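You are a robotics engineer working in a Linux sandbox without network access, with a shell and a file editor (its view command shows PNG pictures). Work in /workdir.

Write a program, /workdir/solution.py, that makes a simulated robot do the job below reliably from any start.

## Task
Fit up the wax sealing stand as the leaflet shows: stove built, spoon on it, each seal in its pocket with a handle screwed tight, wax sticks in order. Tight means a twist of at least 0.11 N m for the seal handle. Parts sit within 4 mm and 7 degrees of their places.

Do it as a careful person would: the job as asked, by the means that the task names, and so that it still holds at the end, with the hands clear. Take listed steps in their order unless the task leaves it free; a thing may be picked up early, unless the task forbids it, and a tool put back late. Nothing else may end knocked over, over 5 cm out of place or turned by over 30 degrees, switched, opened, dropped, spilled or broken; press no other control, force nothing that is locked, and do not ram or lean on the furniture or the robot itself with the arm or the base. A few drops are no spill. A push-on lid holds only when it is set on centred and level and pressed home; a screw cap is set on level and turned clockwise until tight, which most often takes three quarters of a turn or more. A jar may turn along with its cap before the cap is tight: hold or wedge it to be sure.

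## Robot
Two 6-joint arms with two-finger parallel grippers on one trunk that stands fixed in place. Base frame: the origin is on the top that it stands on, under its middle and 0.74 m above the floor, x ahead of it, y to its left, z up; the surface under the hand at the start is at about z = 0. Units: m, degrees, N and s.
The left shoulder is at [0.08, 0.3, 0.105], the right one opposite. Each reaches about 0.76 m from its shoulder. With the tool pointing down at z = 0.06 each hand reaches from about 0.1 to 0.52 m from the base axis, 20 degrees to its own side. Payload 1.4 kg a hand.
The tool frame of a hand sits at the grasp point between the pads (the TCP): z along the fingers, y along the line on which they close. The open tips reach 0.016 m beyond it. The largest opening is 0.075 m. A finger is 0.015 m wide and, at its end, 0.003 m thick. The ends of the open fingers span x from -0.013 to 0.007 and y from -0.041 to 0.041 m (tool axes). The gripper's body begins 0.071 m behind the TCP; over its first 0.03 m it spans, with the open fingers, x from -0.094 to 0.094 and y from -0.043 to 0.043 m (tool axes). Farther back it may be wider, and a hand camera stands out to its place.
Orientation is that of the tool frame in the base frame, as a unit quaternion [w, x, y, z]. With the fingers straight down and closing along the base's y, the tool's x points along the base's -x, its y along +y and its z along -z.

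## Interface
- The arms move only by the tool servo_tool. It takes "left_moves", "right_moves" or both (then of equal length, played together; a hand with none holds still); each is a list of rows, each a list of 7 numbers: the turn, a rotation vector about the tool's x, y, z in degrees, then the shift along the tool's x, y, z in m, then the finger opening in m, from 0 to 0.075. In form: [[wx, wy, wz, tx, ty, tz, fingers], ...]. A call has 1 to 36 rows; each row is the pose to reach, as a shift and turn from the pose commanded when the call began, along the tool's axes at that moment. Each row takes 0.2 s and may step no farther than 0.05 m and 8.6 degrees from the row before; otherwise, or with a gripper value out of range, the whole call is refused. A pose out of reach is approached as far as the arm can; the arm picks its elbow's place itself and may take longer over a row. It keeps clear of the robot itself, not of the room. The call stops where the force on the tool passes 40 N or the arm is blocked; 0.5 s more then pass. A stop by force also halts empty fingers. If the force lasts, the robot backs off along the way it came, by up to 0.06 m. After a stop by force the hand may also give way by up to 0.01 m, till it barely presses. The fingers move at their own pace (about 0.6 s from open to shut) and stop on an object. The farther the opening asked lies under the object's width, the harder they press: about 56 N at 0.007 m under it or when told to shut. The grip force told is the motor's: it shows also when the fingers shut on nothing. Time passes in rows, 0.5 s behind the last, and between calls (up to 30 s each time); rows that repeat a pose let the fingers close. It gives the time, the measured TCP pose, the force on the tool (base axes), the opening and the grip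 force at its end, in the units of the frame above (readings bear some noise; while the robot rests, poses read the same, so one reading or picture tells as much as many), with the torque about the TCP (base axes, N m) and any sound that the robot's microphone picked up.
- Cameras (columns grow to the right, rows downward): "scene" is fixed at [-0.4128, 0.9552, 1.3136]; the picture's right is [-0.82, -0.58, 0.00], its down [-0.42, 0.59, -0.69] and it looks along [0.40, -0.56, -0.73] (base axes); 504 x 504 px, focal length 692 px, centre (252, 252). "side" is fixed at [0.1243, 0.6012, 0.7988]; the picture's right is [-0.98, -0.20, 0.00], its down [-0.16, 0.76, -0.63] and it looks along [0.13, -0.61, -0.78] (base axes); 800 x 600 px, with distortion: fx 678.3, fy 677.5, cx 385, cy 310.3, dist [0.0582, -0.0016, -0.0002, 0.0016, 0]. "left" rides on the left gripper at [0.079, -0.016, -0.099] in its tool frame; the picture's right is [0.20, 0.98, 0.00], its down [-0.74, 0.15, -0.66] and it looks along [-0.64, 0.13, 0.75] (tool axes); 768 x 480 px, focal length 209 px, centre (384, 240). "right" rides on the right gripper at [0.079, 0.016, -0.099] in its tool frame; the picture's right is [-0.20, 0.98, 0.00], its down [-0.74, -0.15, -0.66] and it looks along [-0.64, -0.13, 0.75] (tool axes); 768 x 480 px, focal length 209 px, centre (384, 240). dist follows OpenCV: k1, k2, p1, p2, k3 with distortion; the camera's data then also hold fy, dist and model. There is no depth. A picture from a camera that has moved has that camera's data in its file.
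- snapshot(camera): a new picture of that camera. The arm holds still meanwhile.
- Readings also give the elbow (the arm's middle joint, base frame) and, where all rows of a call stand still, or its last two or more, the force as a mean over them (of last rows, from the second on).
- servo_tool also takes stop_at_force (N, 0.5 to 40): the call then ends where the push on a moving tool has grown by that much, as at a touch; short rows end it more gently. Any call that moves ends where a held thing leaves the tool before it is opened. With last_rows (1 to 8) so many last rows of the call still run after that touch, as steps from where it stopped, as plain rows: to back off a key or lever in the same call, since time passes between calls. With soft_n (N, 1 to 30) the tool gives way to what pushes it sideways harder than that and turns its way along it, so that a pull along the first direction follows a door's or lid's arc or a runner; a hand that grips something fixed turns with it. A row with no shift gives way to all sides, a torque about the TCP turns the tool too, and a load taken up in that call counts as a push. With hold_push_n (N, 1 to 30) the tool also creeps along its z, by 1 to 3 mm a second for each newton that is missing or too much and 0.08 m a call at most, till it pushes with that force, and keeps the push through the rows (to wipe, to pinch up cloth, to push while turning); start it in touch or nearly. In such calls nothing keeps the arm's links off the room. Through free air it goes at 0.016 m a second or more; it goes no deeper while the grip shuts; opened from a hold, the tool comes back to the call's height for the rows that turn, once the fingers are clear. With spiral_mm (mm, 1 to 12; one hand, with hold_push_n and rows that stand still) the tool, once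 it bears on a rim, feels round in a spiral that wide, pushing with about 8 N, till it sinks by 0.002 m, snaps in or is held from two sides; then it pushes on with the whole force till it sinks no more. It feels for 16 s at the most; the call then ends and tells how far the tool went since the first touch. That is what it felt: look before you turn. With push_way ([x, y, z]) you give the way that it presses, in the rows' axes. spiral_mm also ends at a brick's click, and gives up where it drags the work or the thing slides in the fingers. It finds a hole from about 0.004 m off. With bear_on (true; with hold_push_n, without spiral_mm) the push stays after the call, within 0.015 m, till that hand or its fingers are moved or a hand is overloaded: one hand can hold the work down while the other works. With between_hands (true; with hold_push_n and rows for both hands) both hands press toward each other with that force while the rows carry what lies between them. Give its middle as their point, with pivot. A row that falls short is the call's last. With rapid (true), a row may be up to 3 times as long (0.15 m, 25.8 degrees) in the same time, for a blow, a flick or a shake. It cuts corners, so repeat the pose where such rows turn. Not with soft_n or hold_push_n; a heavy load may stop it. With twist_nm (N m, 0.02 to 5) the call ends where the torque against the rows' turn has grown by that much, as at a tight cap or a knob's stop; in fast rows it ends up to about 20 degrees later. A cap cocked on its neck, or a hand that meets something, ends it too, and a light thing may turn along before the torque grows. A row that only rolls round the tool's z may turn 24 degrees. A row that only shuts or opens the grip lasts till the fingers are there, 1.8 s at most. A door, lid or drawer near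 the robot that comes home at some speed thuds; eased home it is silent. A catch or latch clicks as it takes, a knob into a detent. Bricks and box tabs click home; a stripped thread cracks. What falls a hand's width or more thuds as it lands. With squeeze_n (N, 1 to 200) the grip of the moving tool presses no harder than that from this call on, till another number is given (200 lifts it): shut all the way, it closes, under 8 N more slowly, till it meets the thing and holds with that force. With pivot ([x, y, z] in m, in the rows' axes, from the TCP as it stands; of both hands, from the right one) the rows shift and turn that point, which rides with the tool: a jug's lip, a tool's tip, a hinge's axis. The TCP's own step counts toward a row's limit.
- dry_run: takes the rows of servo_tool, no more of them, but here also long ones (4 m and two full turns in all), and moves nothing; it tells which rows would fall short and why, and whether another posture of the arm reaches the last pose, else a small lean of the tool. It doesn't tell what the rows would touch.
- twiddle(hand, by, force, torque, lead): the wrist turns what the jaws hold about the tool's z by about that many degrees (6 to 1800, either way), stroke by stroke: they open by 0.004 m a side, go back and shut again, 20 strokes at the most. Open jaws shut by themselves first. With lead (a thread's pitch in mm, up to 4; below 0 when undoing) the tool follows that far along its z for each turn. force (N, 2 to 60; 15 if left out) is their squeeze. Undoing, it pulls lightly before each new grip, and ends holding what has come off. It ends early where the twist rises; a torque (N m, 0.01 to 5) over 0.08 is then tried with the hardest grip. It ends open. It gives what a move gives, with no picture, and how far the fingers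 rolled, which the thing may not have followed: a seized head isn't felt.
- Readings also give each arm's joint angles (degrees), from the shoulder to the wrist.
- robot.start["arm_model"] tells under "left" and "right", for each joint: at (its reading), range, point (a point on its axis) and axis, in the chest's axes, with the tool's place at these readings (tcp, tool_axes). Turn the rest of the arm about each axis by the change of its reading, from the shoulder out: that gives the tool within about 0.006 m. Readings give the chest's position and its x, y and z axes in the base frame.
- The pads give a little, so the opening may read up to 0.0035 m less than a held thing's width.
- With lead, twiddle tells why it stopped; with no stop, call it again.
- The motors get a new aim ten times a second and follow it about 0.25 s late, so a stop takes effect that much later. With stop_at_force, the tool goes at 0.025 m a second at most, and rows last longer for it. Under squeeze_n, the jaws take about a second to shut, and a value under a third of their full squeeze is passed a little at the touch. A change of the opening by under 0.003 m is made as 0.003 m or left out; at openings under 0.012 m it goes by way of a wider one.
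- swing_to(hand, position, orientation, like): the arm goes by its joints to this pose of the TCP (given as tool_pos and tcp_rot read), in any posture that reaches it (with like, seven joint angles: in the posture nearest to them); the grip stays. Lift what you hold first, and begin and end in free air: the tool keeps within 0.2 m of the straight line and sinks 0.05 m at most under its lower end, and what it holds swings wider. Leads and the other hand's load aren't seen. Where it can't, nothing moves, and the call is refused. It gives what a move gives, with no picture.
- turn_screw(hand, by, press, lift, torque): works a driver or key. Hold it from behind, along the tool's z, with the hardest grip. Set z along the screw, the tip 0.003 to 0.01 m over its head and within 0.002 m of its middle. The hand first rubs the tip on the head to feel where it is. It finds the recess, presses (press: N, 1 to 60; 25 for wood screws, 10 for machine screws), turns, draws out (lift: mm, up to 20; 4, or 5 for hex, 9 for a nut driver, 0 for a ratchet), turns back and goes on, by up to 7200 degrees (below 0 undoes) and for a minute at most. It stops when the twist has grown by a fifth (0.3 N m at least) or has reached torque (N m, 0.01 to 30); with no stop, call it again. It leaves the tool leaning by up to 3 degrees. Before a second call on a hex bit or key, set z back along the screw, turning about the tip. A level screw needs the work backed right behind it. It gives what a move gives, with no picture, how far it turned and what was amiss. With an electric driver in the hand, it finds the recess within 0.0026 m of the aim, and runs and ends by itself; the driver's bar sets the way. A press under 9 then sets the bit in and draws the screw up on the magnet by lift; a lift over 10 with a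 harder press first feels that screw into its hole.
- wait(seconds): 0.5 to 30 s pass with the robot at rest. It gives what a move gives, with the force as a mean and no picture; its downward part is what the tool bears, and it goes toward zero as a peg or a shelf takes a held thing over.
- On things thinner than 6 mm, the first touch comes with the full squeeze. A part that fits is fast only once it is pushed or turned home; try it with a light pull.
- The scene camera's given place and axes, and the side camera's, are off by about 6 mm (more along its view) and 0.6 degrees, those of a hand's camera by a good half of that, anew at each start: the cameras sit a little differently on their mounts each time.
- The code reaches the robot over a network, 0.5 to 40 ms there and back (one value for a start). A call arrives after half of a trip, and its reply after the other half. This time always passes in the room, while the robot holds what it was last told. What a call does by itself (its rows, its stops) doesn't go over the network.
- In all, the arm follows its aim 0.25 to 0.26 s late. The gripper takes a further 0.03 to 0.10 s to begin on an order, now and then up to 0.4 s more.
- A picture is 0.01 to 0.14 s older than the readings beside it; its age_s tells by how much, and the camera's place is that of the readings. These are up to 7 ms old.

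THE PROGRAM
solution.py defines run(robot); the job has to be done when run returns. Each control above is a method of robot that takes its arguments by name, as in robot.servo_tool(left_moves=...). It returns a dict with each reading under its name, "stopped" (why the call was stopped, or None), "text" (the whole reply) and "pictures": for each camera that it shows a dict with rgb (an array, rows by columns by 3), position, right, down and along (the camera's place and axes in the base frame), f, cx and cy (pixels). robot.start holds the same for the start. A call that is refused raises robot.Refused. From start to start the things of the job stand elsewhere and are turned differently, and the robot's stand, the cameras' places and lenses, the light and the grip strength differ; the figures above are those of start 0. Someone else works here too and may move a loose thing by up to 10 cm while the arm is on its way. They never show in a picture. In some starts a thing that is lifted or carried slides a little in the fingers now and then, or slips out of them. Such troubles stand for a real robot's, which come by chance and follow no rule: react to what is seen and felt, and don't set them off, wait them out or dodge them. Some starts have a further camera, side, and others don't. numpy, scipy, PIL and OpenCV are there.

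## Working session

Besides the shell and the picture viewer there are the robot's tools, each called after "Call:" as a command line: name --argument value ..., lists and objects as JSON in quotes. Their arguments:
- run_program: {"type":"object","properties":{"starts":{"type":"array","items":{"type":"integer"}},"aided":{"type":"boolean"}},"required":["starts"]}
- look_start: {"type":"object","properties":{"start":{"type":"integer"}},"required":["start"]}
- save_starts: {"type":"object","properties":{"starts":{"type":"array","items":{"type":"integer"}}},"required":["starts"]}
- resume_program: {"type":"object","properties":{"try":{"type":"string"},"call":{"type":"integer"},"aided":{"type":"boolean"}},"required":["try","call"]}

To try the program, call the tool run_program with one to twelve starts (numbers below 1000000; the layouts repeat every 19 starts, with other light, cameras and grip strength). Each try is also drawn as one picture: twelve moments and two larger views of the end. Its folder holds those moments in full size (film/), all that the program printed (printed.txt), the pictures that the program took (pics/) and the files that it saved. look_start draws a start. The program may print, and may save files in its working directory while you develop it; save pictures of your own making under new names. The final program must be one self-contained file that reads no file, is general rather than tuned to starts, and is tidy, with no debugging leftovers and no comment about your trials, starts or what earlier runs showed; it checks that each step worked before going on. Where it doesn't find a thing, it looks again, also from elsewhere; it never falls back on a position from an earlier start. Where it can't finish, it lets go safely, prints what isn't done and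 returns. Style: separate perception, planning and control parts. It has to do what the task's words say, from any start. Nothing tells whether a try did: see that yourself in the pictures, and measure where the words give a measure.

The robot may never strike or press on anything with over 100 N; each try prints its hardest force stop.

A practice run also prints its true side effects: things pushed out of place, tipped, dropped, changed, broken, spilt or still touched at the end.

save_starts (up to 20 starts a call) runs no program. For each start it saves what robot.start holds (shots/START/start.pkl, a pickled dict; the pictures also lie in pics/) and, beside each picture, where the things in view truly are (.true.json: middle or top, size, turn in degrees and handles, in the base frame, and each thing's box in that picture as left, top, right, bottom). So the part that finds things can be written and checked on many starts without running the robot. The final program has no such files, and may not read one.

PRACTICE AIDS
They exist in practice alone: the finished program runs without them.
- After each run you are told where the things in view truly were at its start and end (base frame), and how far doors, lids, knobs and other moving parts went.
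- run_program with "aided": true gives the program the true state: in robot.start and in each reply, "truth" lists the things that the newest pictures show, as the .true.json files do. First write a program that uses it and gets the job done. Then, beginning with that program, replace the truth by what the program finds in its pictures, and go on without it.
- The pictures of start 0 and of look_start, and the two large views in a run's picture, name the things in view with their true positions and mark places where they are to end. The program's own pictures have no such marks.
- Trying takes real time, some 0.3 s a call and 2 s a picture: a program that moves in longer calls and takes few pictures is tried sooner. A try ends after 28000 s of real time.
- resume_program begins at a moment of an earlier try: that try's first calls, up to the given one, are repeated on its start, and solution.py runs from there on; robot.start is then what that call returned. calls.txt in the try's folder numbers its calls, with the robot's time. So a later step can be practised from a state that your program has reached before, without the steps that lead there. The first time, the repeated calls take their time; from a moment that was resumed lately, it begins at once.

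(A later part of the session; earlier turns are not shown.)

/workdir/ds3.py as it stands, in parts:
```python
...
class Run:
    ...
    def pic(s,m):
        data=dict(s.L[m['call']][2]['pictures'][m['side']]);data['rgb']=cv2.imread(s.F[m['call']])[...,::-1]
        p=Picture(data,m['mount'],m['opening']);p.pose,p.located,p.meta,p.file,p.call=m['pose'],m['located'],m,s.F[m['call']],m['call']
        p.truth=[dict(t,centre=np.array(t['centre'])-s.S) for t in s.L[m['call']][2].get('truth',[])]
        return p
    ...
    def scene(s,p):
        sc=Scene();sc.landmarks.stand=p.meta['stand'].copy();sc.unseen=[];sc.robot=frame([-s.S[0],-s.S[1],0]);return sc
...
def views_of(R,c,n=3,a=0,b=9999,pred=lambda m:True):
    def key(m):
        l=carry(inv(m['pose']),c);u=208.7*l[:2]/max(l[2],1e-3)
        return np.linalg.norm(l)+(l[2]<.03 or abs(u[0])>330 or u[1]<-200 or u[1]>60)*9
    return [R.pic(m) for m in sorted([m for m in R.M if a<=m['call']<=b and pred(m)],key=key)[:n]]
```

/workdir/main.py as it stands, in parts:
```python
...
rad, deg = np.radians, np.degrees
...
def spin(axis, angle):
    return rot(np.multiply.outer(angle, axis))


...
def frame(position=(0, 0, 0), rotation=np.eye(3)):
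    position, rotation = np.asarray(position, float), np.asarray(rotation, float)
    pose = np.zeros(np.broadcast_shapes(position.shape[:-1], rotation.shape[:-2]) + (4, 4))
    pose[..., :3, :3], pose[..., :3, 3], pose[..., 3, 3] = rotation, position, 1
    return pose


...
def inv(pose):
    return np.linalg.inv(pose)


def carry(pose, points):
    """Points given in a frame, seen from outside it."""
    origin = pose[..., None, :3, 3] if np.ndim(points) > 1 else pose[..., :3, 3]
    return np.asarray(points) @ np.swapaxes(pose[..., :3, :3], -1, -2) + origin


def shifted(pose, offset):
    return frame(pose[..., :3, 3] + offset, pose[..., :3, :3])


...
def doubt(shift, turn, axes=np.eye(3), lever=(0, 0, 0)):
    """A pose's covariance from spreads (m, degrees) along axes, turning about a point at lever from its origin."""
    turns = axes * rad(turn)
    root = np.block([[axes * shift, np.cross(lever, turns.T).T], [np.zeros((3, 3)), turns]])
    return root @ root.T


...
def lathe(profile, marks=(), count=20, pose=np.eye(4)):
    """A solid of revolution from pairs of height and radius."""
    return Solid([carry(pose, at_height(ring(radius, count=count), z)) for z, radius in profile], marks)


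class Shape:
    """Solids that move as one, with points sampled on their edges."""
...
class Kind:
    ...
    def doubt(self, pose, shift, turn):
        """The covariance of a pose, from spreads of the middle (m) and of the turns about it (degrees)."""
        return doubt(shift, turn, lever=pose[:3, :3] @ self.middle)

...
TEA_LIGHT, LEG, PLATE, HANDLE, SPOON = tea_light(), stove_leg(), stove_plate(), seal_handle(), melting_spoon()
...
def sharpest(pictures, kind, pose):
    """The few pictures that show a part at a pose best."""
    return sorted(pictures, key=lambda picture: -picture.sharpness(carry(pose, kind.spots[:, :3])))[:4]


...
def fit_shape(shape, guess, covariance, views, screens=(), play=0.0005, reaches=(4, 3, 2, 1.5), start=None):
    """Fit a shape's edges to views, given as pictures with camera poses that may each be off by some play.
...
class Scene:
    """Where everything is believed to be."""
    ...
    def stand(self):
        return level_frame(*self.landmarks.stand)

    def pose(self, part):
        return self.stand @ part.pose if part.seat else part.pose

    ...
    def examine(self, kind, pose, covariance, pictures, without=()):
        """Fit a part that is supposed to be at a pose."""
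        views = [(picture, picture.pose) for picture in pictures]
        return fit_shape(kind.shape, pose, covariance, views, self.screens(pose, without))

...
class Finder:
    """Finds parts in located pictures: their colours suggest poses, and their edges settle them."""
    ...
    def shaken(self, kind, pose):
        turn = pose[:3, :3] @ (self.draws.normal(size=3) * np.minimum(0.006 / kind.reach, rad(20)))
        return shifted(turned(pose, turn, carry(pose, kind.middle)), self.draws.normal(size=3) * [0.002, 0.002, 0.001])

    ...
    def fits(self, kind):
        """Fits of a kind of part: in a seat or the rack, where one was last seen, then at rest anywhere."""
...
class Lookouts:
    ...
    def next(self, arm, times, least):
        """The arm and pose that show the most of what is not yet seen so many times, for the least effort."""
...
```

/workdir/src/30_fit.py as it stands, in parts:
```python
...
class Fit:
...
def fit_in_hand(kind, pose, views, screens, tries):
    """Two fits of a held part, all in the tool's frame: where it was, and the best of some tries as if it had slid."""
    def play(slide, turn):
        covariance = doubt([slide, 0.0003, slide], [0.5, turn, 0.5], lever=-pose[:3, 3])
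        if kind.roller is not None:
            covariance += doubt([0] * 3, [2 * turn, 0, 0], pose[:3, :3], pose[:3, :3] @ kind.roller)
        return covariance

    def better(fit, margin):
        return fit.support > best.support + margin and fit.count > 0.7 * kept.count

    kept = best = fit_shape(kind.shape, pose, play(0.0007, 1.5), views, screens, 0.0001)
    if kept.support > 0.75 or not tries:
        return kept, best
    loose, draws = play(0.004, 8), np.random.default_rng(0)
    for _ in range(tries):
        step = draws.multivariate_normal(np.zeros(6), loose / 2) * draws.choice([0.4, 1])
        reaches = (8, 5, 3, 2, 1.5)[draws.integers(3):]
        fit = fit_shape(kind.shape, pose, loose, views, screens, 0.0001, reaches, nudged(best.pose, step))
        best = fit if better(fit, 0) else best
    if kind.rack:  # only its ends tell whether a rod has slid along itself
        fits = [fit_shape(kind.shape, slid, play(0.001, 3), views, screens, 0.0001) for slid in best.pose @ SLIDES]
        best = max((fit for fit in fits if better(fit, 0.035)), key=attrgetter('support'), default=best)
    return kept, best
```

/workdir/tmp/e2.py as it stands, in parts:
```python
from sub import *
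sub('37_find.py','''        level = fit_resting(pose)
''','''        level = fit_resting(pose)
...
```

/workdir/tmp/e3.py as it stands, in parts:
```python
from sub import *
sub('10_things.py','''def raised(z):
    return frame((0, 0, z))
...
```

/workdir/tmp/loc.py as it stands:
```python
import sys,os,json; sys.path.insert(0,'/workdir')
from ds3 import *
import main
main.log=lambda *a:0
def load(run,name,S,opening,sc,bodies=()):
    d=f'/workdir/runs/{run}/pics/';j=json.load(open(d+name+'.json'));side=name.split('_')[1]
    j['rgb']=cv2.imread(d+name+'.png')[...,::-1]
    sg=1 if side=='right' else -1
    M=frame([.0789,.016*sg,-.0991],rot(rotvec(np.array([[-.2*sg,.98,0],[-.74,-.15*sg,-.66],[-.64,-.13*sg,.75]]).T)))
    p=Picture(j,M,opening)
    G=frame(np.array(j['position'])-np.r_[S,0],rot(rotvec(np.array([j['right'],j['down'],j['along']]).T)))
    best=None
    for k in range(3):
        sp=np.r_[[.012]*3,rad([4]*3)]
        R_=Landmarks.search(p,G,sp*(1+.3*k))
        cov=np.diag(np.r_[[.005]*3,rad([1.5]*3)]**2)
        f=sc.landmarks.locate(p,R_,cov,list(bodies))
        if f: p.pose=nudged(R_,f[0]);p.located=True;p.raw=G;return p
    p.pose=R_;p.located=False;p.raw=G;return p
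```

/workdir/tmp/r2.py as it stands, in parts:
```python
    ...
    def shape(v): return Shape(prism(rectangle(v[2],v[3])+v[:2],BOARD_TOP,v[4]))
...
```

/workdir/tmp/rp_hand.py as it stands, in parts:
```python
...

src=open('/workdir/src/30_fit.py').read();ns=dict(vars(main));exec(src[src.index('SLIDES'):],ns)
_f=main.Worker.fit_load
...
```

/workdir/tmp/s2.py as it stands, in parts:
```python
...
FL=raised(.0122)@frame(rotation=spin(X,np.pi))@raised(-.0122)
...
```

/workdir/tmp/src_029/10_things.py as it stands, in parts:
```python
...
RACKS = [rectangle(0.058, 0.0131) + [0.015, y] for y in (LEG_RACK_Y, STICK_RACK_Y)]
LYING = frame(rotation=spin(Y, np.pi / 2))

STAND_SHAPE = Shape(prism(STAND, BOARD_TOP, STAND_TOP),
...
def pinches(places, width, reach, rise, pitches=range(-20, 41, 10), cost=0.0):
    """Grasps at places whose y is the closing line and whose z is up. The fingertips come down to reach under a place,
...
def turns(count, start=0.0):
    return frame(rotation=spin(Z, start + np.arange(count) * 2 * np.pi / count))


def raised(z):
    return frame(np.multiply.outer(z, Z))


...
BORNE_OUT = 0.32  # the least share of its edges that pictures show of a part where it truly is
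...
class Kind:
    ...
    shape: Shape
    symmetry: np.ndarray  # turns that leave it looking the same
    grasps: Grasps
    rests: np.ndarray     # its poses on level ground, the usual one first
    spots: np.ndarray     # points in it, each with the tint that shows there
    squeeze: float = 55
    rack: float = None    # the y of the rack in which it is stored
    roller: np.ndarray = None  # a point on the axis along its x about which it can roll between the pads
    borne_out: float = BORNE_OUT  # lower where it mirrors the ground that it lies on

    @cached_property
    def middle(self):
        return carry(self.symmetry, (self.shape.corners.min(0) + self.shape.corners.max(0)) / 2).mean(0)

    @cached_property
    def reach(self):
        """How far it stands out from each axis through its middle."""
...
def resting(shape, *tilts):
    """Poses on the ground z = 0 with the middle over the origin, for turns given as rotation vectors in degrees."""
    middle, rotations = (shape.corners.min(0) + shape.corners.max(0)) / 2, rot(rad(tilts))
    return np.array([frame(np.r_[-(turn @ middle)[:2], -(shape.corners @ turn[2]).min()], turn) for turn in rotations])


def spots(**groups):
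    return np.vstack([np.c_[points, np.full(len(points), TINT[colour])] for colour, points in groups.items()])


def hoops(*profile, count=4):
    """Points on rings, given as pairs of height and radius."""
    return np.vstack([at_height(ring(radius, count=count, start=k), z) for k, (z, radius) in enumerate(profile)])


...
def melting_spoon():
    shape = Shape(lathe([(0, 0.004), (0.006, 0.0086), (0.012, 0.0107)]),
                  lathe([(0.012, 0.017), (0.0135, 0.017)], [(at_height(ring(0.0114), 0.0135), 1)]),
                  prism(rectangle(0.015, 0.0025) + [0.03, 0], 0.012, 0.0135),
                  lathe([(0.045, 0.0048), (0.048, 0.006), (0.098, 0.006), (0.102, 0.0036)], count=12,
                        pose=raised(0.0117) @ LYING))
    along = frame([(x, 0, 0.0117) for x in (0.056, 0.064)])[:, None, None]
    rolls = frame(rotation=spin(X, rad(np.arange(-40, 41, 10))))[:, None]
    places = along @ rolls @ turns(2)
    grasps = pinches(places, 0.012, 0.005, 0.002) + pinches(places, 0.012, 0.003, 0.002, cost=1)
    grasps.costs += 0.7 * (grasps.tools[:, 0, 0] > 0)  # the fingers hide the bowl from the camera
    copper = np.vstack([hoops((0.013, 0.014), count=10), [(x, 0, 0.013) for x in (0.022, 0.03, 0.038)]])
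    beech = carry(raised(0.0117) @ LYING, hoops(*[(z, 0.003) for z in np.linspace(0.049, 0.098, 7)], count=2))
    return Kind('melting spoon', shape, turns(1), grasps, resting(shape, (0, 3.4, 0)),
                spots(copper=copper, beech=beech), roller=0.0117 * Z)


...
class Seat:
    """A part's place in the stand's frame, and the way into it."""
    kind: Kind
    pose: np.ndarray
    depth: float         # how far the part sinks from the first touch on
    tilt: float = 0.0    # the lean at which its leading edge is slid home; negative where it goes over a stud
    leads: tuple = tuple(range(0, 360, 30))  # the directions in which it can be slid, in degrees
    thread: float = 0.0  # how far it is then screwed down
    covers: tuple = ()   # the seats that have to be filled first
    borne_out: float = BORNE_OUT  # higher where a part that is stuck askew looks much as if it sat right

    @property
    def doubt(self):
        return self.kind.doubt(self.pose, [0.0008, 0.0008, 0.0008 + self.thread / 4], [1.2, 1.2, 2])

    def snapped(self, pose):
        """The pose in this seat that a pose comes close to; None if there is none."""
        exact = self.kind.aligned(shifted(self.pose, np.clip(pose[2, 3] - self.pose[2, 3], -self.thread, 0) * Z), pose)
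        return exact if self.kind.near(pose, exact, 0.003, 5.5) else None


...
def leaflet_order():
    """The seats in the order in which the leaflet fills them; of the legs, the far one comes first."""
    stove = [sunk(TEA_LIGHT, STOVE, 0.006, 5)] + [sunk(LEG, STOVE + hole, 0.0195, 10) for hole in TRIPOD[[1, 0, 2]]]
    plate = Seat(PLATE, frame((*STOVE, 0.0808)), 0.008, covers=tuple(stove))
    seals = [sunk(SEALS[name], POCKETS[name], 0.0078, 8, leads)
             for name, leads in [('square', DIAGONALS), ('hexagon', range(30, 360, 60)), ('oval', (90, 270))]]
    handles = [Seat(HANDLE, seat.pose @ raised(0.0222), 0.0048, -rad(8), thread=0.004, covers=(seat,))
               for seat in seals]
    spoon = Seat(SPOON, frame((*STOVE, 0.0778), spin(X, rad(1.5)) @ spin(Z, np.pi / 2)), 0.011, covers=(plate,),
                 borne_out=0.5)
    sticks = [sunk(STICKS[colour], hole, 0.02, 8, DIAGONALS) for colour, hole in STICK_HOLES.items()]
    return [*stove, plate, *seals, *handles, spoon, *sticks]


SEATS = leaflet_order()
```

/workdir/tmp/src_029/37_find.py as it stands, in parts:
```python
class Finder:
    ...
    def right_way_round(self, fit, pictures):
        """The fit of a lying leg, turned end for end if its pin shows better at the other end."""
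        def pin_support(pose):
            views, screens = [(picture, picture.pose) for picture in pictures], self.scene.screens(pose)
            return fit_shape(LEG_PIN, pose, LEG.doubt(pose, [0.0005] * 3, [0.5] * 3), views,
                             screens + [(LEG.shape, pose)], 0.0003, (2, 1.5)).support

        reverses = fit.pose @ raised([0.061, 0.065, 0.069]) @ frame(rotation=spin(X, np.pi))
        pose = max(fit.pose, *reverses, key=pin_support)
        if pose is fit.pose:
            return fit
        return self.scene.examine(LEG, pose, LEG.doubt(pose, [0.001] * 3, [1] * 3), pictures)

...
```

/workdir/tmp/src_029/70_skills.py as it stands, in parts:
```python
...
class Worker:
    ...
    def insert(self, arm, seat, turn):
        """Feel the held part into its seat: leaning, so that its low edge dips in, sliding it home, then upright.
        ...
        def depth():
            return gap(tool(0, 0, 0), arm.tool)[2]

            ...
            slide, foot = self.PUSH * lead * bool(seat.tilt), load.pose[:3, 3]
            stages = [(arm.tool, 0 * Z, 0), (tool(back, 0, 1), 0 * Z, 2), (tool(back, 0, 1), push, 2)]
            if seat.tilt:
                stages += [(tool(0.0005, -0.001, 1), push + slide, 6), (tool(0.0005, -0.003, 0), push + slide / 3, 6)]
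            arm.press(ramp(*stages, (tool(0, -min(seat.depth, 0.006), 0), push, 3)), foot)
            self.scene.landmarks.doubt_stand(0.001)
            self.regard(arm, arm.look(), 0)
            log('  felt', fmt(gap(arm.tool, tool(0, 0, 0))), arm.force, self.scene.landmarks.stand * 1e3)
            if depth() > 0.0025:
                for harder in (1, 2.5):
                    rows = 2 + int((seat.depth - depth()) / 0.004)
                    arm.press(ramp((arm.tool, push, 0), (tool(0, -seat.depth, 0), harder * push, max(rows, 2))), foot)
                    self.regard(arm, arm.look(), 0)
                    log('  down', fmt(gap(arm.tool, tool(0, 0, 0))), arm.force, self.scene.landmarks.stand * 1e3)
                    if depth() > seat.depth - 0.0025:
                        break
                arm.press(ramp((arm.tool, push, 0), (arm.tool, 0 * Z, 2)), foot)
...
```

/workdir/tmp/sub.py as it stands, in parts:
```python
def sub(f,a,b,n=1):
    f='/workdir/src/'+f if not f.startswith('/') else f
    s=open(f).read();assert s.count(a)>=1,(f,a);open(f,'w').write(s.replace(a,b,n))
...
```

View /workdir/tmp/v.png

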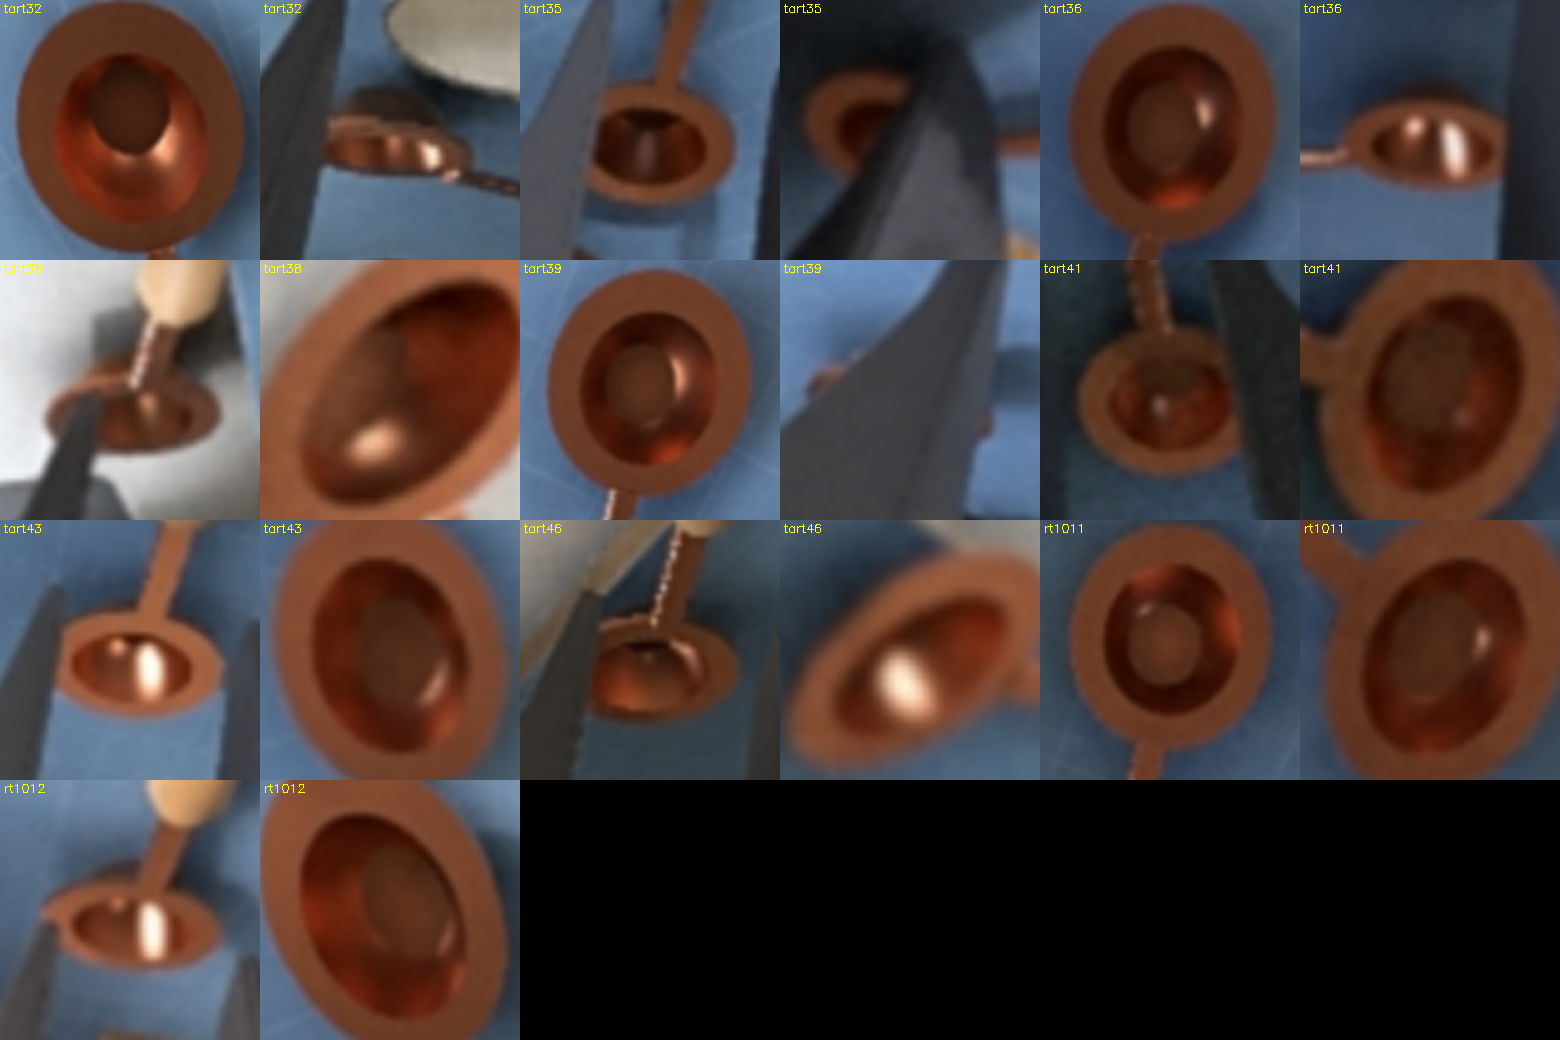

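```bash
cd /workdir && rm tmp/spoons.pkl && cat > tmp/s6.py <<'EOF'
from s2 import *
P,st=pickle.load(open('/workdir/tmp/a2022.pkl','rb'));sc=Scene();sc.landmarks.stand=st;sc.robot=frame([-.407,-.04,0])
BARE=Shape(lathe([(0.012, 0.017), (0.0135, 0.017)]),*SPOON.shape.solids[2:])
S=[]
for g in [(617,620,622,625,628,631),(653,656,658,660,664,667,670)]:
    pics=[P[n] for n in g];F=Finder(sc,pics)
    f=max(F.fits(SPOON),key=lambda f:f.support);G=f.pose if f.pose[2,2]<0 else f.pose@FL
    views=[(p,p.pose) for p in pics]
    f=max((fit_shape(BARE,G,SPOON.doubt(G,[.003]*3,[10]*3),views,[],.001,start=F.shaken(SPOON,G)) for _ in range(20)),key=lambda f:f.support)
    S.append((f.pose,views))
def mk(x):
    z0,r0,r1,r2=np.array(x)*1e-3
    return Shape(lathe([(z0,r0),(.006,r1),(.012,r2)]),*SPOON.shape.solids[1:])
def score(x):
    s=mk(x);return [fit_shape(s,G,SPOON.doubt(G,[.001]*3,[2]*3),v,[],.0005).support for G,v in S]
x=np.array([1.5,6.5,10.5,12.3]);best=np.mean(score(x));print(score([0,4,8.6,10.7]),score(x))
for step in (.6,.3,.15):
    for _ in range(2):
        for k in range(4):
            for sg in (1,-1):
                y=x.copy();y[k]+=sg*step;s=np.mean(score(y))
                if s>best: x,best=y,s
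    print(x,best,score(x))
for z in (0,.5,1,1.5): print(z,[np.round(score([z,r,x[2],x[3]]),2)*100 for r in (6,6.3,6.6)])
EOF
cd tmp && ../py s6.py
```

```text
[[[  99.8    0.     5.9   -4.3]
  [   0.   100.     0.    -0. ]
  [  -5.9    0.    99.8    0. ]]

 [[  99.8   -0.     6.5   -4.3]
  [   0.  -100.    -0.     0. ]
  [   6.5    0.   -99.8    1.5]]]
[np.float64(0.47173086684534027), np.float64(0.5557456404522199)] [np.float64(0.646426450971812), np.float64(0.7410011378735535)]
[ 1.5  7.1 10.5 12.3] 0.6963847871695288 [np.float64(0.6556759273750703), np.float64(0.7370936469639873)]
[ 1.8  7.1 10.5 12.3] 0.7001341958967503 [np.float64(0.6595724549472956), np.float64(0.740695936846205)]
[ 1.8  7.1 10.7 12.3] 0.7024789463187817 [np.float64(0.6596738400016965), np.float64(0.7452840526358671)]
0 [array([60., 68.]), array([60., 69.]), array([60., 70.])]
0.5 [array([61., 69.]), array([61., 69.]), array([61., 71.])]
1 [array([65., 75.]), array([64., 74.]), array([63., 72.])]
1.5 [array([64., 75.]), array([64., 75.]), array([65., 75.])]
```

```bash
cd /workdir && cat > tmp/s7.py <<'EOF'
from s2 import *
def mk(x):
    z0,r0,r1,r2=np.array(x)*1e-3
    return Shape(lathe([(z0,r0),(.006,r1),(.012,r2)]),*SPOON.shape.solids[1:])
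OLD=SPOON.shape;NEW=mk([1.2,6.5,10.5,12.3])
def data():
    runs=sorted(os.path.basename(os.path.dirname(f)) for f in glob.glob('/workdir/runs/02[2-6]*/pics.pkl'))
    for run in runs:
        try: R=Run(run)
        except Exception: continue
        M=R.M;i=next((i for i,m in enumerate(M) if m['load'] and 'spoon' in m['load'][0]),None)
        if i is None: continue
        pose=M[i-1]['tool']@M[i]['load'][1];c=carry(pose,.01*Z)
        near=[R.pic(m) for m in M[i-3:i]]
        far=sharpest(views_of(R,c,7,0,M[min(len(M)-1,30)]['call'],lambda m:m['located'] and not m['load']),SPOON,pose)
        e=i
        while e+1<len(M) and M[e+1]['load']: e+=1
        after=[R.pic(m) for m in M[e+1:e+3] if m['side']==M[i]['side']]
        sc=Scene();sc.landmarks.stand=M[i]['stand'].copy()
        yield dict(run=run,pose=pose,near=near,far=far,after=after,sc=sc,end=M[e]['tool']@M[e]['load'][1])
if __name__=='__main__':
    A=[]
    for d in data():
        row=[]
        for key in ('far','near','after'):
            v=[(p,p.pose) for p in d[key]];G=d['end'] if key=='after' else d['pose']
            if not v: row+=[np.nan]*5;continue
            f=[fit_shape(s,G,SPOON.doubt(G,[.002]*3,[4]*3),v) for s in (OLD,NEW)]
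            F=Finder.__new__(Finder);F.draws=np.random.default_rng(0);H=f[1].pose@FL
            g=max((fit_shape(NEW,H,SPOON.doubt(H,[.003]*3,[8]*3),v,start=F.shaken(SPOON,H) if k else H) for k in range(8)),key=lambda f:f.support)
            row+=[f[0].support*100,f[1].support*100,g.support*100,f[1].pose[2,3]*1e3,-deg(f[1].pose[2,0])]
        A.append(row);print(d['run'],np.array(row),flush=True)
    A=np.array(A);print(np.nanmedian(A,0))
EOF
cd tmp && ../py s7.py
```

```text
[[[  99.8    0.     5.9   -4.3]
  [   0.   100.     0.    -0. ]
  [  -5.9    0.    99.8    0. ]]

 [[  99.8   -0.     6.5   -4.3]
  [   0.  -100.    -0.     0. ]
  [   6.5    0.   -99.8    1.5]]]
022_start32 [77.  77.2 65.2  7.8  2.1 74.6 74.6 55.8  7.6  2.4 71.3 71.3 49.3 77.5 -1.5]
022_start35 [ 76.7  76.7  66.    7.3   1.8  79.6  80.3  70.9   8.1   2.4  28.6  28.6  43.6 102.5  -1.4]
022_start36 [74.  73.6 61.8  7.8  2.  83.2 83.2 61.3  7.8  2.4 67.7 67.7 47.6 78.9 -0.8]
022_start38 [ 38.7  39.3  51.9  -1.9  -5.4  55.8  57.1  58.3  -1.   -3.2  15.9  15.9  38.3 107.7  -1.1]
022_start39 [80.1 80.1 64.1  7.9  2.6 77.4 77.4 56.4  7.7  2.5 76.3 76.3 54.4 78.6 -1.1]
022_start41 [80.8 80.6 65.9  7.8  2.4 72.5 72.5 64.1  8.3  1.7 28.7 29.  34.1 25.4  4.5]
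022_start43 [68.5 67.5 58.6  7.6  2.2 72.6 72.2 63.1  8.6  2.6  7.3  7.3 43.6 99.4 -1.8]
022_start46 [ 67.5  67.7  59.3   8.1   8.2  64.8  65.4  61.3   9.1   7.8  11.6  11.6  26.6 106.3  -1.4]
023_start1011 [64.6 67.3 60.   7.9  2.4 87.2 87.2 63.3  8.8  3.  78.9 78.9 57.6 79.2 -0.5]
023_start1012 [74.1 74.  64.2  7.6  2.7 67.4 67.9 61.9  8.5  2.9  8.5  8.3  9.7 35.9  3.9]
023_start1013 [54.5 55.2 54.4  8.1  2.4 71.2 71.2 53.1  7.7  2.6 66.3 66.3 47.4 78.2 -1.1]
023_start38 [ 39.9  40.4  52.3  -1.9  -4.1  61.3  62.5  62.8  -1.3  -3.3  22.8  22.8  28.5 104.8  -1.5]
023_start39 [ 71.3  71.4  57.8   7.9   2.3  76.4  76.4  57.2   7.7   2.5  26.6  26.6  40.9 103.   -3.3]
023_start40 [76.3 76.3 53.7  8.4  3.3 85.9 85.9 61.4  8.9  4.5 81.2 81.2 57.9 78.9 -0.7]
023_start43 [ 66.8  66.4  59.2   8.2   3.   72.8  72.6  64.4   8.7   2.6   5.5   5.5  24.4 104.2  -1.4]
024_start2000 [ 68.   67.4  57.1   7.6   2.3  72.2  71.4  63.6   8.5   2.5  25.9  27.6  30.  105.4  -0.5]
024_start2001 [65.8 65.9 57.2  7.9  2.4 70.  70.  53.8  7.5  2.5 69.5 69.5 50.5 77.7 -1.3]
024_start2002 [80.8 80.8 65.7  7.5  2.5 63.8 64.9 62.9  8.4  2.4 59.9 59.5 61.6 78.7 -1.2]
024_start2003 [ 69.4  69.5  60.8   8.3   8.2  68.7  68.6  61.7   9.    7.7  14.5  14.5  22.  107.   -1.1]
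024_start2004 [ 69.4  69.1  63.2   7.4   2.1  71.9  72.2  62.7   8.2   1.8  22.2  22.2  43.5 105.9  -1.3]
024_start2005 [ 65.2  66.4  59.3  12.4   8.9  57.   57.7  49.5  12.    9.3  66.4  66.4  84.6 110.8  -0.2]
024_start2006 [ 74.8  74.5  65.9  -1.6  -4.   73.8  73.8  51.3  -0.9  -3.3  34.9  34.9  33.2 101.9  -2. ]
024_start2007 [64.6 66.2 59.3  8.2  2.6 66.6 66.6 55.8  8.3  2.1 55.2 55.2 81.7 95.9 -0.5]
024_start2008 [70.9 70.5 61.7  7.6  2.3 67.4 67.4 51.4  7.4  2.4 65.6 65.6 46.5 78.1 -1.2]
024_start2009 [ 59.7  61.1  51.    0.6   3.3  48.3  50.7  54.6  -0.1   2.1  13.6  13.1  23.9 101.7  -2.3]
024_start2010 [67.  65.8 54.2  7.6  2.4 73.4 73.4 56.9  7.8  2.4 70.9 70.9 52.4 77.9 -1.4]
024_start2011 [ 83.8  83.8  67.4   7.9   2.3  77.8  79.3  69.5   8.4   2.4  10.8  10.8  21.5 106.3  -1.6]
026_start3000 [63.6 62.9 51.4  7.6  2.1 81.6 81.6 62.5  7.8  2.4  1.9  1.9  2.7 37.9  3.3]
026_start3001 [64.1 66.3 57.6  2.3 -1.3 78.7 78.7 55.2  3.  -0.6 35.7 35.7 34.1 20.9  2.2]
026_start3002 [69.5 69.5 59.7 -1.7 -4.  65.3 65.4 59.5 -1.1 -3.6  8.3  8.8 10.7 25.5 -4.5]
026_start3004 [62.7 62.7 49.1  7.7  2.8 83.3 83.3 61.9  8.6  3.8  2.7  2.7  3.5 36.9  3.2]
026_start3005 [81.1 81.1 63.6  7.6  2.1 82.2 82.2 59.   9.4  3.7 47.  47.  49.4 17.3  0.6]
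026_start3007 [64.6 65.2 57.   8.1  2.9 72.2 72.  64.2  8.9  2.5  0.   0.   0.  36.1  2.5]
[68.5 67.7 59.3  7.7  2.4 72.5 72.2 61.3  8.2  2.4 28.6 28.6 40.9 78.9 -1.1]
```

```bash
cd /workdir && cat > tmp/e.py <<'EOF'
from sub import *
sub('30_fit.py','''    kept = best = fit_shape(kind.shape, pose, play(0.0007, 1.5), views, screens, 0.0001)
''','''    blur = np.array([0.0001, 0.001][:len(views)])  # the other hand's camera is less sure of its place
    kept = best = fit_shape(kind.shape, pose, play(0.0007, 1.5), views, screens, blur)
''',1)
sub('30_fit.py','loose, views, screens, 0.0001, reaches','loose, views, screens, blur, reaches',1)
sub('30_fit.py','play(0.001, 3), views, screens, 0.0001)','play(0.001, 3), views, screens, blur)',1)
sub('10_things.py','''    borne_out: float = BORNE_OUT  # higher where a part that is stuck askew looks much as if it sat right
''','''    borne_out: float = BORNE_OUT  # higher where a part that is stuck askew looks much as if it sat right
    bite: float = 0.0025  # how far it has to sink to count as having gone in
''',1)
sub('10_things.py','thread=0.004, covers=(seat,))','thread=0.004, covers=(seat,), bite=0.0031)',1)
sub('70_skills.py','if depth() > 0.0025:','if depth() > seat.bite:',1)
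sub('10_things.py','lathe([(0, 0.004), (0.006, 0.0086), (0.012, 0.0107)])','lathe([(0.0012, 0.0065), (0.006, 0.0105), (0.012, 0.0123)])',1)
sub('10_things.py','''    copper = np.vstack([hoops((0.013, 0.014), count=10)''','''    backs = frame([(x, 0, 0.0117) for x in (0.064, 0.09)])[:, None, None] @ rolls[1:-1] @ OVERTURNED @ turns(2)
    grasps += pinches(backs, 0.012, 0.004, 0.002, range(-40, 41, 10))
    rests, tips = resting(shape, (0, 2.7, 0), (180, 0, 0)), resting(shape, (0, -60, 0), (0, -72, 0), (0, -82, 0))
    tips[:, :2, 3] = rests[0, :2, 3]
    copper = np.vstack([hoops((0.013, 0.014), count=10)''',1)
sub('10_things.py','''grasps, resting(shape, (0, 3.4, 0)),
                spots(copper=copper, beech=beech), roller=0.0117 * Z)''','''grasps, rests, spots(copper=copper, beech=beech),
                roller=0.0117 * Z, tips=inv(rests[0]) @ tips)''',1)
sub('10_things.py','''    borne_out: float = BORNE_OUT  # lower where''','''    tips: np.ndarray = None  # poses on its edge, against its usual rest, from which it falls into that rest
    borne_out: float = BORNE_OUT  # lower where''',1)
sub('10_things.py','''LYING = frame(rotation=spin(Y, np.pi / 2))
''','''LYING, OVERTURNED = frame(rotation=spin(Y, np.pi / 2)), frame(rotation=spin(X, np.pi))
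''',1)
sub('37_find.py','raised([0.061, 0.065, 0.069]) @ frame(rotation=spin(X, np.pi))','raised([0.061, 0.065, 0.069]) @ OVERTURNED',1)
EOF
cd tmp && ../py e.py; cd .. && ./build.sh && cat > tmp/s8.py <<'EOF'
import sys; sys.path.insert(0,'/workdir/tmp')
from loc import *
FL=raised(.0244)@OVERTURNED
print(SPOON.rests[:,:3]*100,len(SPOON.grasps.tools))
P,st=pickle.load(open('/workdir/tmp/a2022.pkl','rb'));sc=Scene();sc.landmarks.stand=st;sc.robot=frame([-.407,-.04,0])
seat=[s for s in SEATS if s.kind is SPOON][0]
def fill(sc):
    for s in SEATS:
        if s.kind is not SPOON:
            p=next(p for p in sc.parts if p.kind is s.kind and not p.seat);p.pose,p.seat=s.pose.copy(),s
def test(sc,pics,name):
    G=sc.stand@seat.pose;out=[];pics=sharpest(pics,SPOON,G)
    f=sc.examine(SPOON,G,seat.doubt,pics);out.append(f)
    H=shifted(G@FL,.002*Z)
    out.append(sc.examine(SPOON,H,SPOON.doubt(H,[.003]*3,[8]*3),pics))
    H=f.pose@FL
    out.append(sc.examine(SPOON,H,SPOON.doubt(H,[.002]*3,[3]*3),pics))
    print(name,len(pics),*['| %.2f %d %s'%(f.support,f.count,(carry(f.pose,.012*Z)-carry(G,.012*Z))*1e3) for f in out],out[1].pose[2,:3]*100,seat.snapped(inv(sc.stand)@f.pose) is not None)
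fill(sc);test(sc,[P[974],P[980]],'2022');test(sc,[P[974]],'2022');test(sc,[P[980]],'2022')
print(sorted(os.listdir('/workdir/runs/029_start2022/pics'))[::2][-150:])
for run in sorted(os.path.basename(os.path.dirname(f)) for f in glob.glob('/workdir/runs/024*/pics.pkl')):
    R=Run(run);M=R.M;e=max(i for i,m in enumerate(M) if m['load'] and 'spoon' in m['load'][0]);pics=[R.pic(m) for m in M[e+1:e+3]]
    sc=R.scene(pics[0]) if R.S is not None else Scene();sc.landmarks.stand=pics[0].meta['stand'].copy();fill(sc);test(sc,pics,run)
    l=max(i for i,m in enumerate(M) if m['load']);test(sc,[R.pic(m) for m in M[l+3:]],'     final')
EOF
./py tmp/s8.py
```

```text
[[[  99.9    0.     4.7   -4.3]
  [   0.   100.     0.    -0. ]
  [  -4.7    0.    99.9   -0.1]]

 [[ 100.     0.     0.    -4.2]
  [   0.  -100.    -0.     0. ]
  [   0.     0.  -100.     1.8]]] 756
2022 2 | 0.23 247 [ 0.7 -0.2 -0.1] | 0.18 275 [ 1.8 -0.7  0.4] | 0.42 262 [-1.2 -0.8 -0.9] [  5.2  -2.1 -99.8] True
2022 1 | 0.28 174 [ 0.2 -0.1  0.1] | 0.22 197 [ 1.2 -0.3  1.1] | 0.22 203 [ 0.8 -0.4  0.5] [  4.5  -3.3 -99.8] True
2022 1 | 0.69 75 [-1.  -0.4 -0.8] | 0.22 77 [ 1.  -0.9  3.4] | 0.57 75 [-1.3 -0.8 -0.6] [   1.6   -1.1 -100. ] True
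['531_right.json', '533_right.json', '539_right.json', '544_right.json', '549_right.json', '555_right.json', '560_right.json', '565_right.json', '571_right.json', '576_right.json', '581_right.json', '585_right.json', '587_right.json', '592_left.json', '595_left.json', '598_left.json', '601_left.json', '604_left.json', '609_left.json', '617_left.json', '620_left.json', '622_left.json', '625_left.json', '628_left.json', '631_left.json', '634_left.json', '639_left.json', '644_left.json', '650_left.json', '653_left.json', '656_left.json', '658_left.json', '660_left.json', '664_left.json', '667_left.json', '670_left.json', '673_left.json', '676_left.json', '681_left.json', '685_left.json', '687_left.json', '689_left.json', '691_left.json', '693_left.json', '695_left.json', '699_left.json', '701_left.json', '703_left.json', '705_left.json', '707_left.json', '710_left.json', '712_left.json', '714_left.json', '716_left.json', '718_left.json', '721_left.json', '723_left.json', '725_left.json', '727_left.json', '729_left.json', '731_left.json', '733_left.json', '736_left.json', '741_left.json', '743_left.json', '746_left.json', '748_left.json', '750_left.json', '752_left.json', '756_right.json', '758_right.json', '760_right.json', '762_right.json', '768_right.json', '770_right.json', '774_left.json', '777_left.json', '779_left.json', '781_left.json', '783_left.json', '787_left.json', '789_left.json', '797_left.json', '799_left.json', '801_left.json', '803_left.json', '805_left.json', '807_left.json', '809_left.json', '813_left.json', '815_left.json', '824_left.json', '826_left.json', '828_left.json', '830_left.json', '833_left.json', '835_left.json', '837_left.json', '840_left.json', '842_left.json', '844_left.json', '846_left.json', '849_left.json', '852_right.json', '857_left.json',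 '859_left.json', '861_left.json', '863_left.json', '866_left.json', '868_left.json', '870_left.json', '872_left.json', '874_left.json', '876_left.json', '878_left.json', '881_left.json', '883_left.json', '885_left.json', '888_left.json', '890_left.json', '892_left.json', '894_left.json', '909_left.json', '911_left.json', '913_left.json', '915_left.json', '917_left.json', '919_left.json', '922_left.json', '928_left.json', '930_left.json', '932_left.json', '937_left.json', '940_left.json', '943_left.json', '946_left.json', '949_left.json', '954_left.json', '959_left.json', '961_left.json', '963_left.json', '965_left.json', '967_left.json', '970_left.json', '972_left.json', '974_left.json', '976_left.json', '978_left.json', '980_left.json', '983_left.json']
024_start2000 2 | 0.66 279 [-0.5  0.5 -0. ] | 0.63 314 [-1.1  2.   2.6] | 0.63 312 [-1.1  1.4  1.7] [   0.5   -1.5 -100. ] True
     final 4 | 0.73 433 [-0.2  0.6 -0.7] | 0.61 504 [-0.6  0.4  2.2] | 0.60 504 [-0.1  0.4  1.2] [  -0.6    2.  -100. ] True
024_start2001 2 | 0.69 344 [0.1 0.4 0.1] | 0.48 418 [0.3 0.8 1.5] | 0.50 418 [0.1 0.4 1.6] [  -0.2   -0.8 -100. ] True
     final 4 | 0.78 342 [ 0.1  0.9 -0.1] | 0.64 398 [0.1 1.2 1.7] | 0.65 407 [0.2 1.1 1.4] [  -0.2   -0.7 -100. ] True
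024_start2002 2 | 0.59 276 [-0.6  0.3  0.5] | 0.61 300 [-0.8  1.7  1.6] | 0.62 301 [-0.8  1.3  1.4] [   1.3    1.9 -100. ] True
     final 4 | 0.74 603 [-0.6  0.2 -0.4] | 0.62 703 [-0.6  0.2  1.5] | 0.63 704 [-0.5  0.2  1.3] [   0.    -2.8 -100. ] True
024_start2003 2 | 0.56 271 [-0.9  0.1 -0.4] | 0.56 299 [-1.8  1.9  1.9] | 0.57 298 [-1.5  1.2  1.5] [  0.5  -3.5 -99.9] True
     final 4 | 0.74 380 [-1.7  0.9 -0.2] | 0.60 457 [-1.8  1.   1.6] | 0.60 457 [-1.8  1.   1.5] [   0.    -2.2 -100. ] True
024_start2004 2 | 0.63 248 [-0.7  1.3 -0.2] | 0.54 302 [-0.8  2.6  2.5] | 0.55 287 [-1.   2.1  1.9] [   2.6   -1.1 -100. ] True
     final 4 | 0.69 498 [-0.5  1.4 -0.1] | 0.57 613 [-0.7  1.8  1.8] | 0.57 613 [-0.7  1.8  1.6] [   0.1   -0.6 -100. ] True
024_start2005 2 | 0.54 250 [-0.8  0.5 -0.1] | 0.54 286 [-1.3  1.4  2.4] | 0.53 287 [-1.3  1.   1.8] [  2.4  -2.9 -99.9] True
     final 4 | 0.64 552 [-1.1  0.7  0.1] | 0.53 666 [-1.3  0.8  1.9] | 0.53 666 [-1.2  0.8  1.8] [  -0.6   -0.4 -100. ] True
024_start2006 2 | 0.82 329 [-0.3  0.2  0.8] | 0.58 398 [-0.3  0.3  2.2] | 0.58 398 [-0.3  0.3  2.3] [ -0.2   4.  -99.9] True
     final 4 | 0.72 435 [-0.4  0.3 -0.1] | 0.60 520 [-0.4  0.4  2. ] | 0.60 518 [-0.2  0.4  1.6] [  -0.5   -0.9 -100. ] True
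024_start2007 2 | 0.61 267 [-0.7  0.8 -0.2] | 0.59 302 [-1.4  1.8  2.1] | 0.59 303 [-1.2  1.6  1.3] [   1.    -1.2 -100. ] True
     final 4 | 0.71 419 [-1.1  1.  -0.4] | 0.51 534 [-1.   1.2  1.2] | 0.51 533 [-1.   1.1  1. ] [   0.5   -1.7 -100. ] True
024_start2008 2 | 0.66 353 [-0.8  0.   0.2] | 0.46 431 [-1.   0.   2.4] | 0.46 431 [-1.   0.1  2. ] [  -0.8   -0.9 -100. ] True
     final 4 | 0.71 343 [-0.9  0.8 -0.2] | 0.63 396 [-1.2  1.3  1.8] | 0.63 397 [-1.1  1.2  1.6] [   0.4   -1.3 -100. ] True
024_start2009 2 | 0.56 266 [-0.6 -0.   0.6] | 0.55 297 [-1.2  0.5  1.9] | 0.55 296 [-1.1  0.3  1.8] [   0.4    0.5 -100. ] True
     final 4 | 0.67 449 [-1.2 -0.8 -0.2] | 0.57 536 [-1.  -0.9  1.6] | 0.57 537 [-0.9 -1.   1.4] [   0.3   -2.9 -100. ] True
024_start2010 2 | 0.70 350 [-1.2 -0.5 -0.4] | 0.52 413 [-1.4 -0.7  2.1] | 0.51 414 [-1.1 -0.4  1.3] [  -0.8   -2.6 -100. ] True
     final 4 | 0.67 292 [-1.1 -0.1  0.1] | 0.55 355 [-1.2 -0.2  1.6] | 0.55 357 [-1.  -0.5  1.1] [   1.2   -1.4 -100. ] True
024_start2011 2 | 0.70 271 [-0.9  0.4 -0. ] | 0.64 298 [-1.4  1.8  3. ] | 0.64 297 [-1.3  1.1  1.6] [  1.5  -3.7 -99.9] True
     final 4 | 0.75 496 [-0.9  0.2 -0.4] | 0.59 619 [-1.   0.4  1.5] | 0.59 625 [-1.   0.4  1.4] [   0.1   -1.8 -100. ] True
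```

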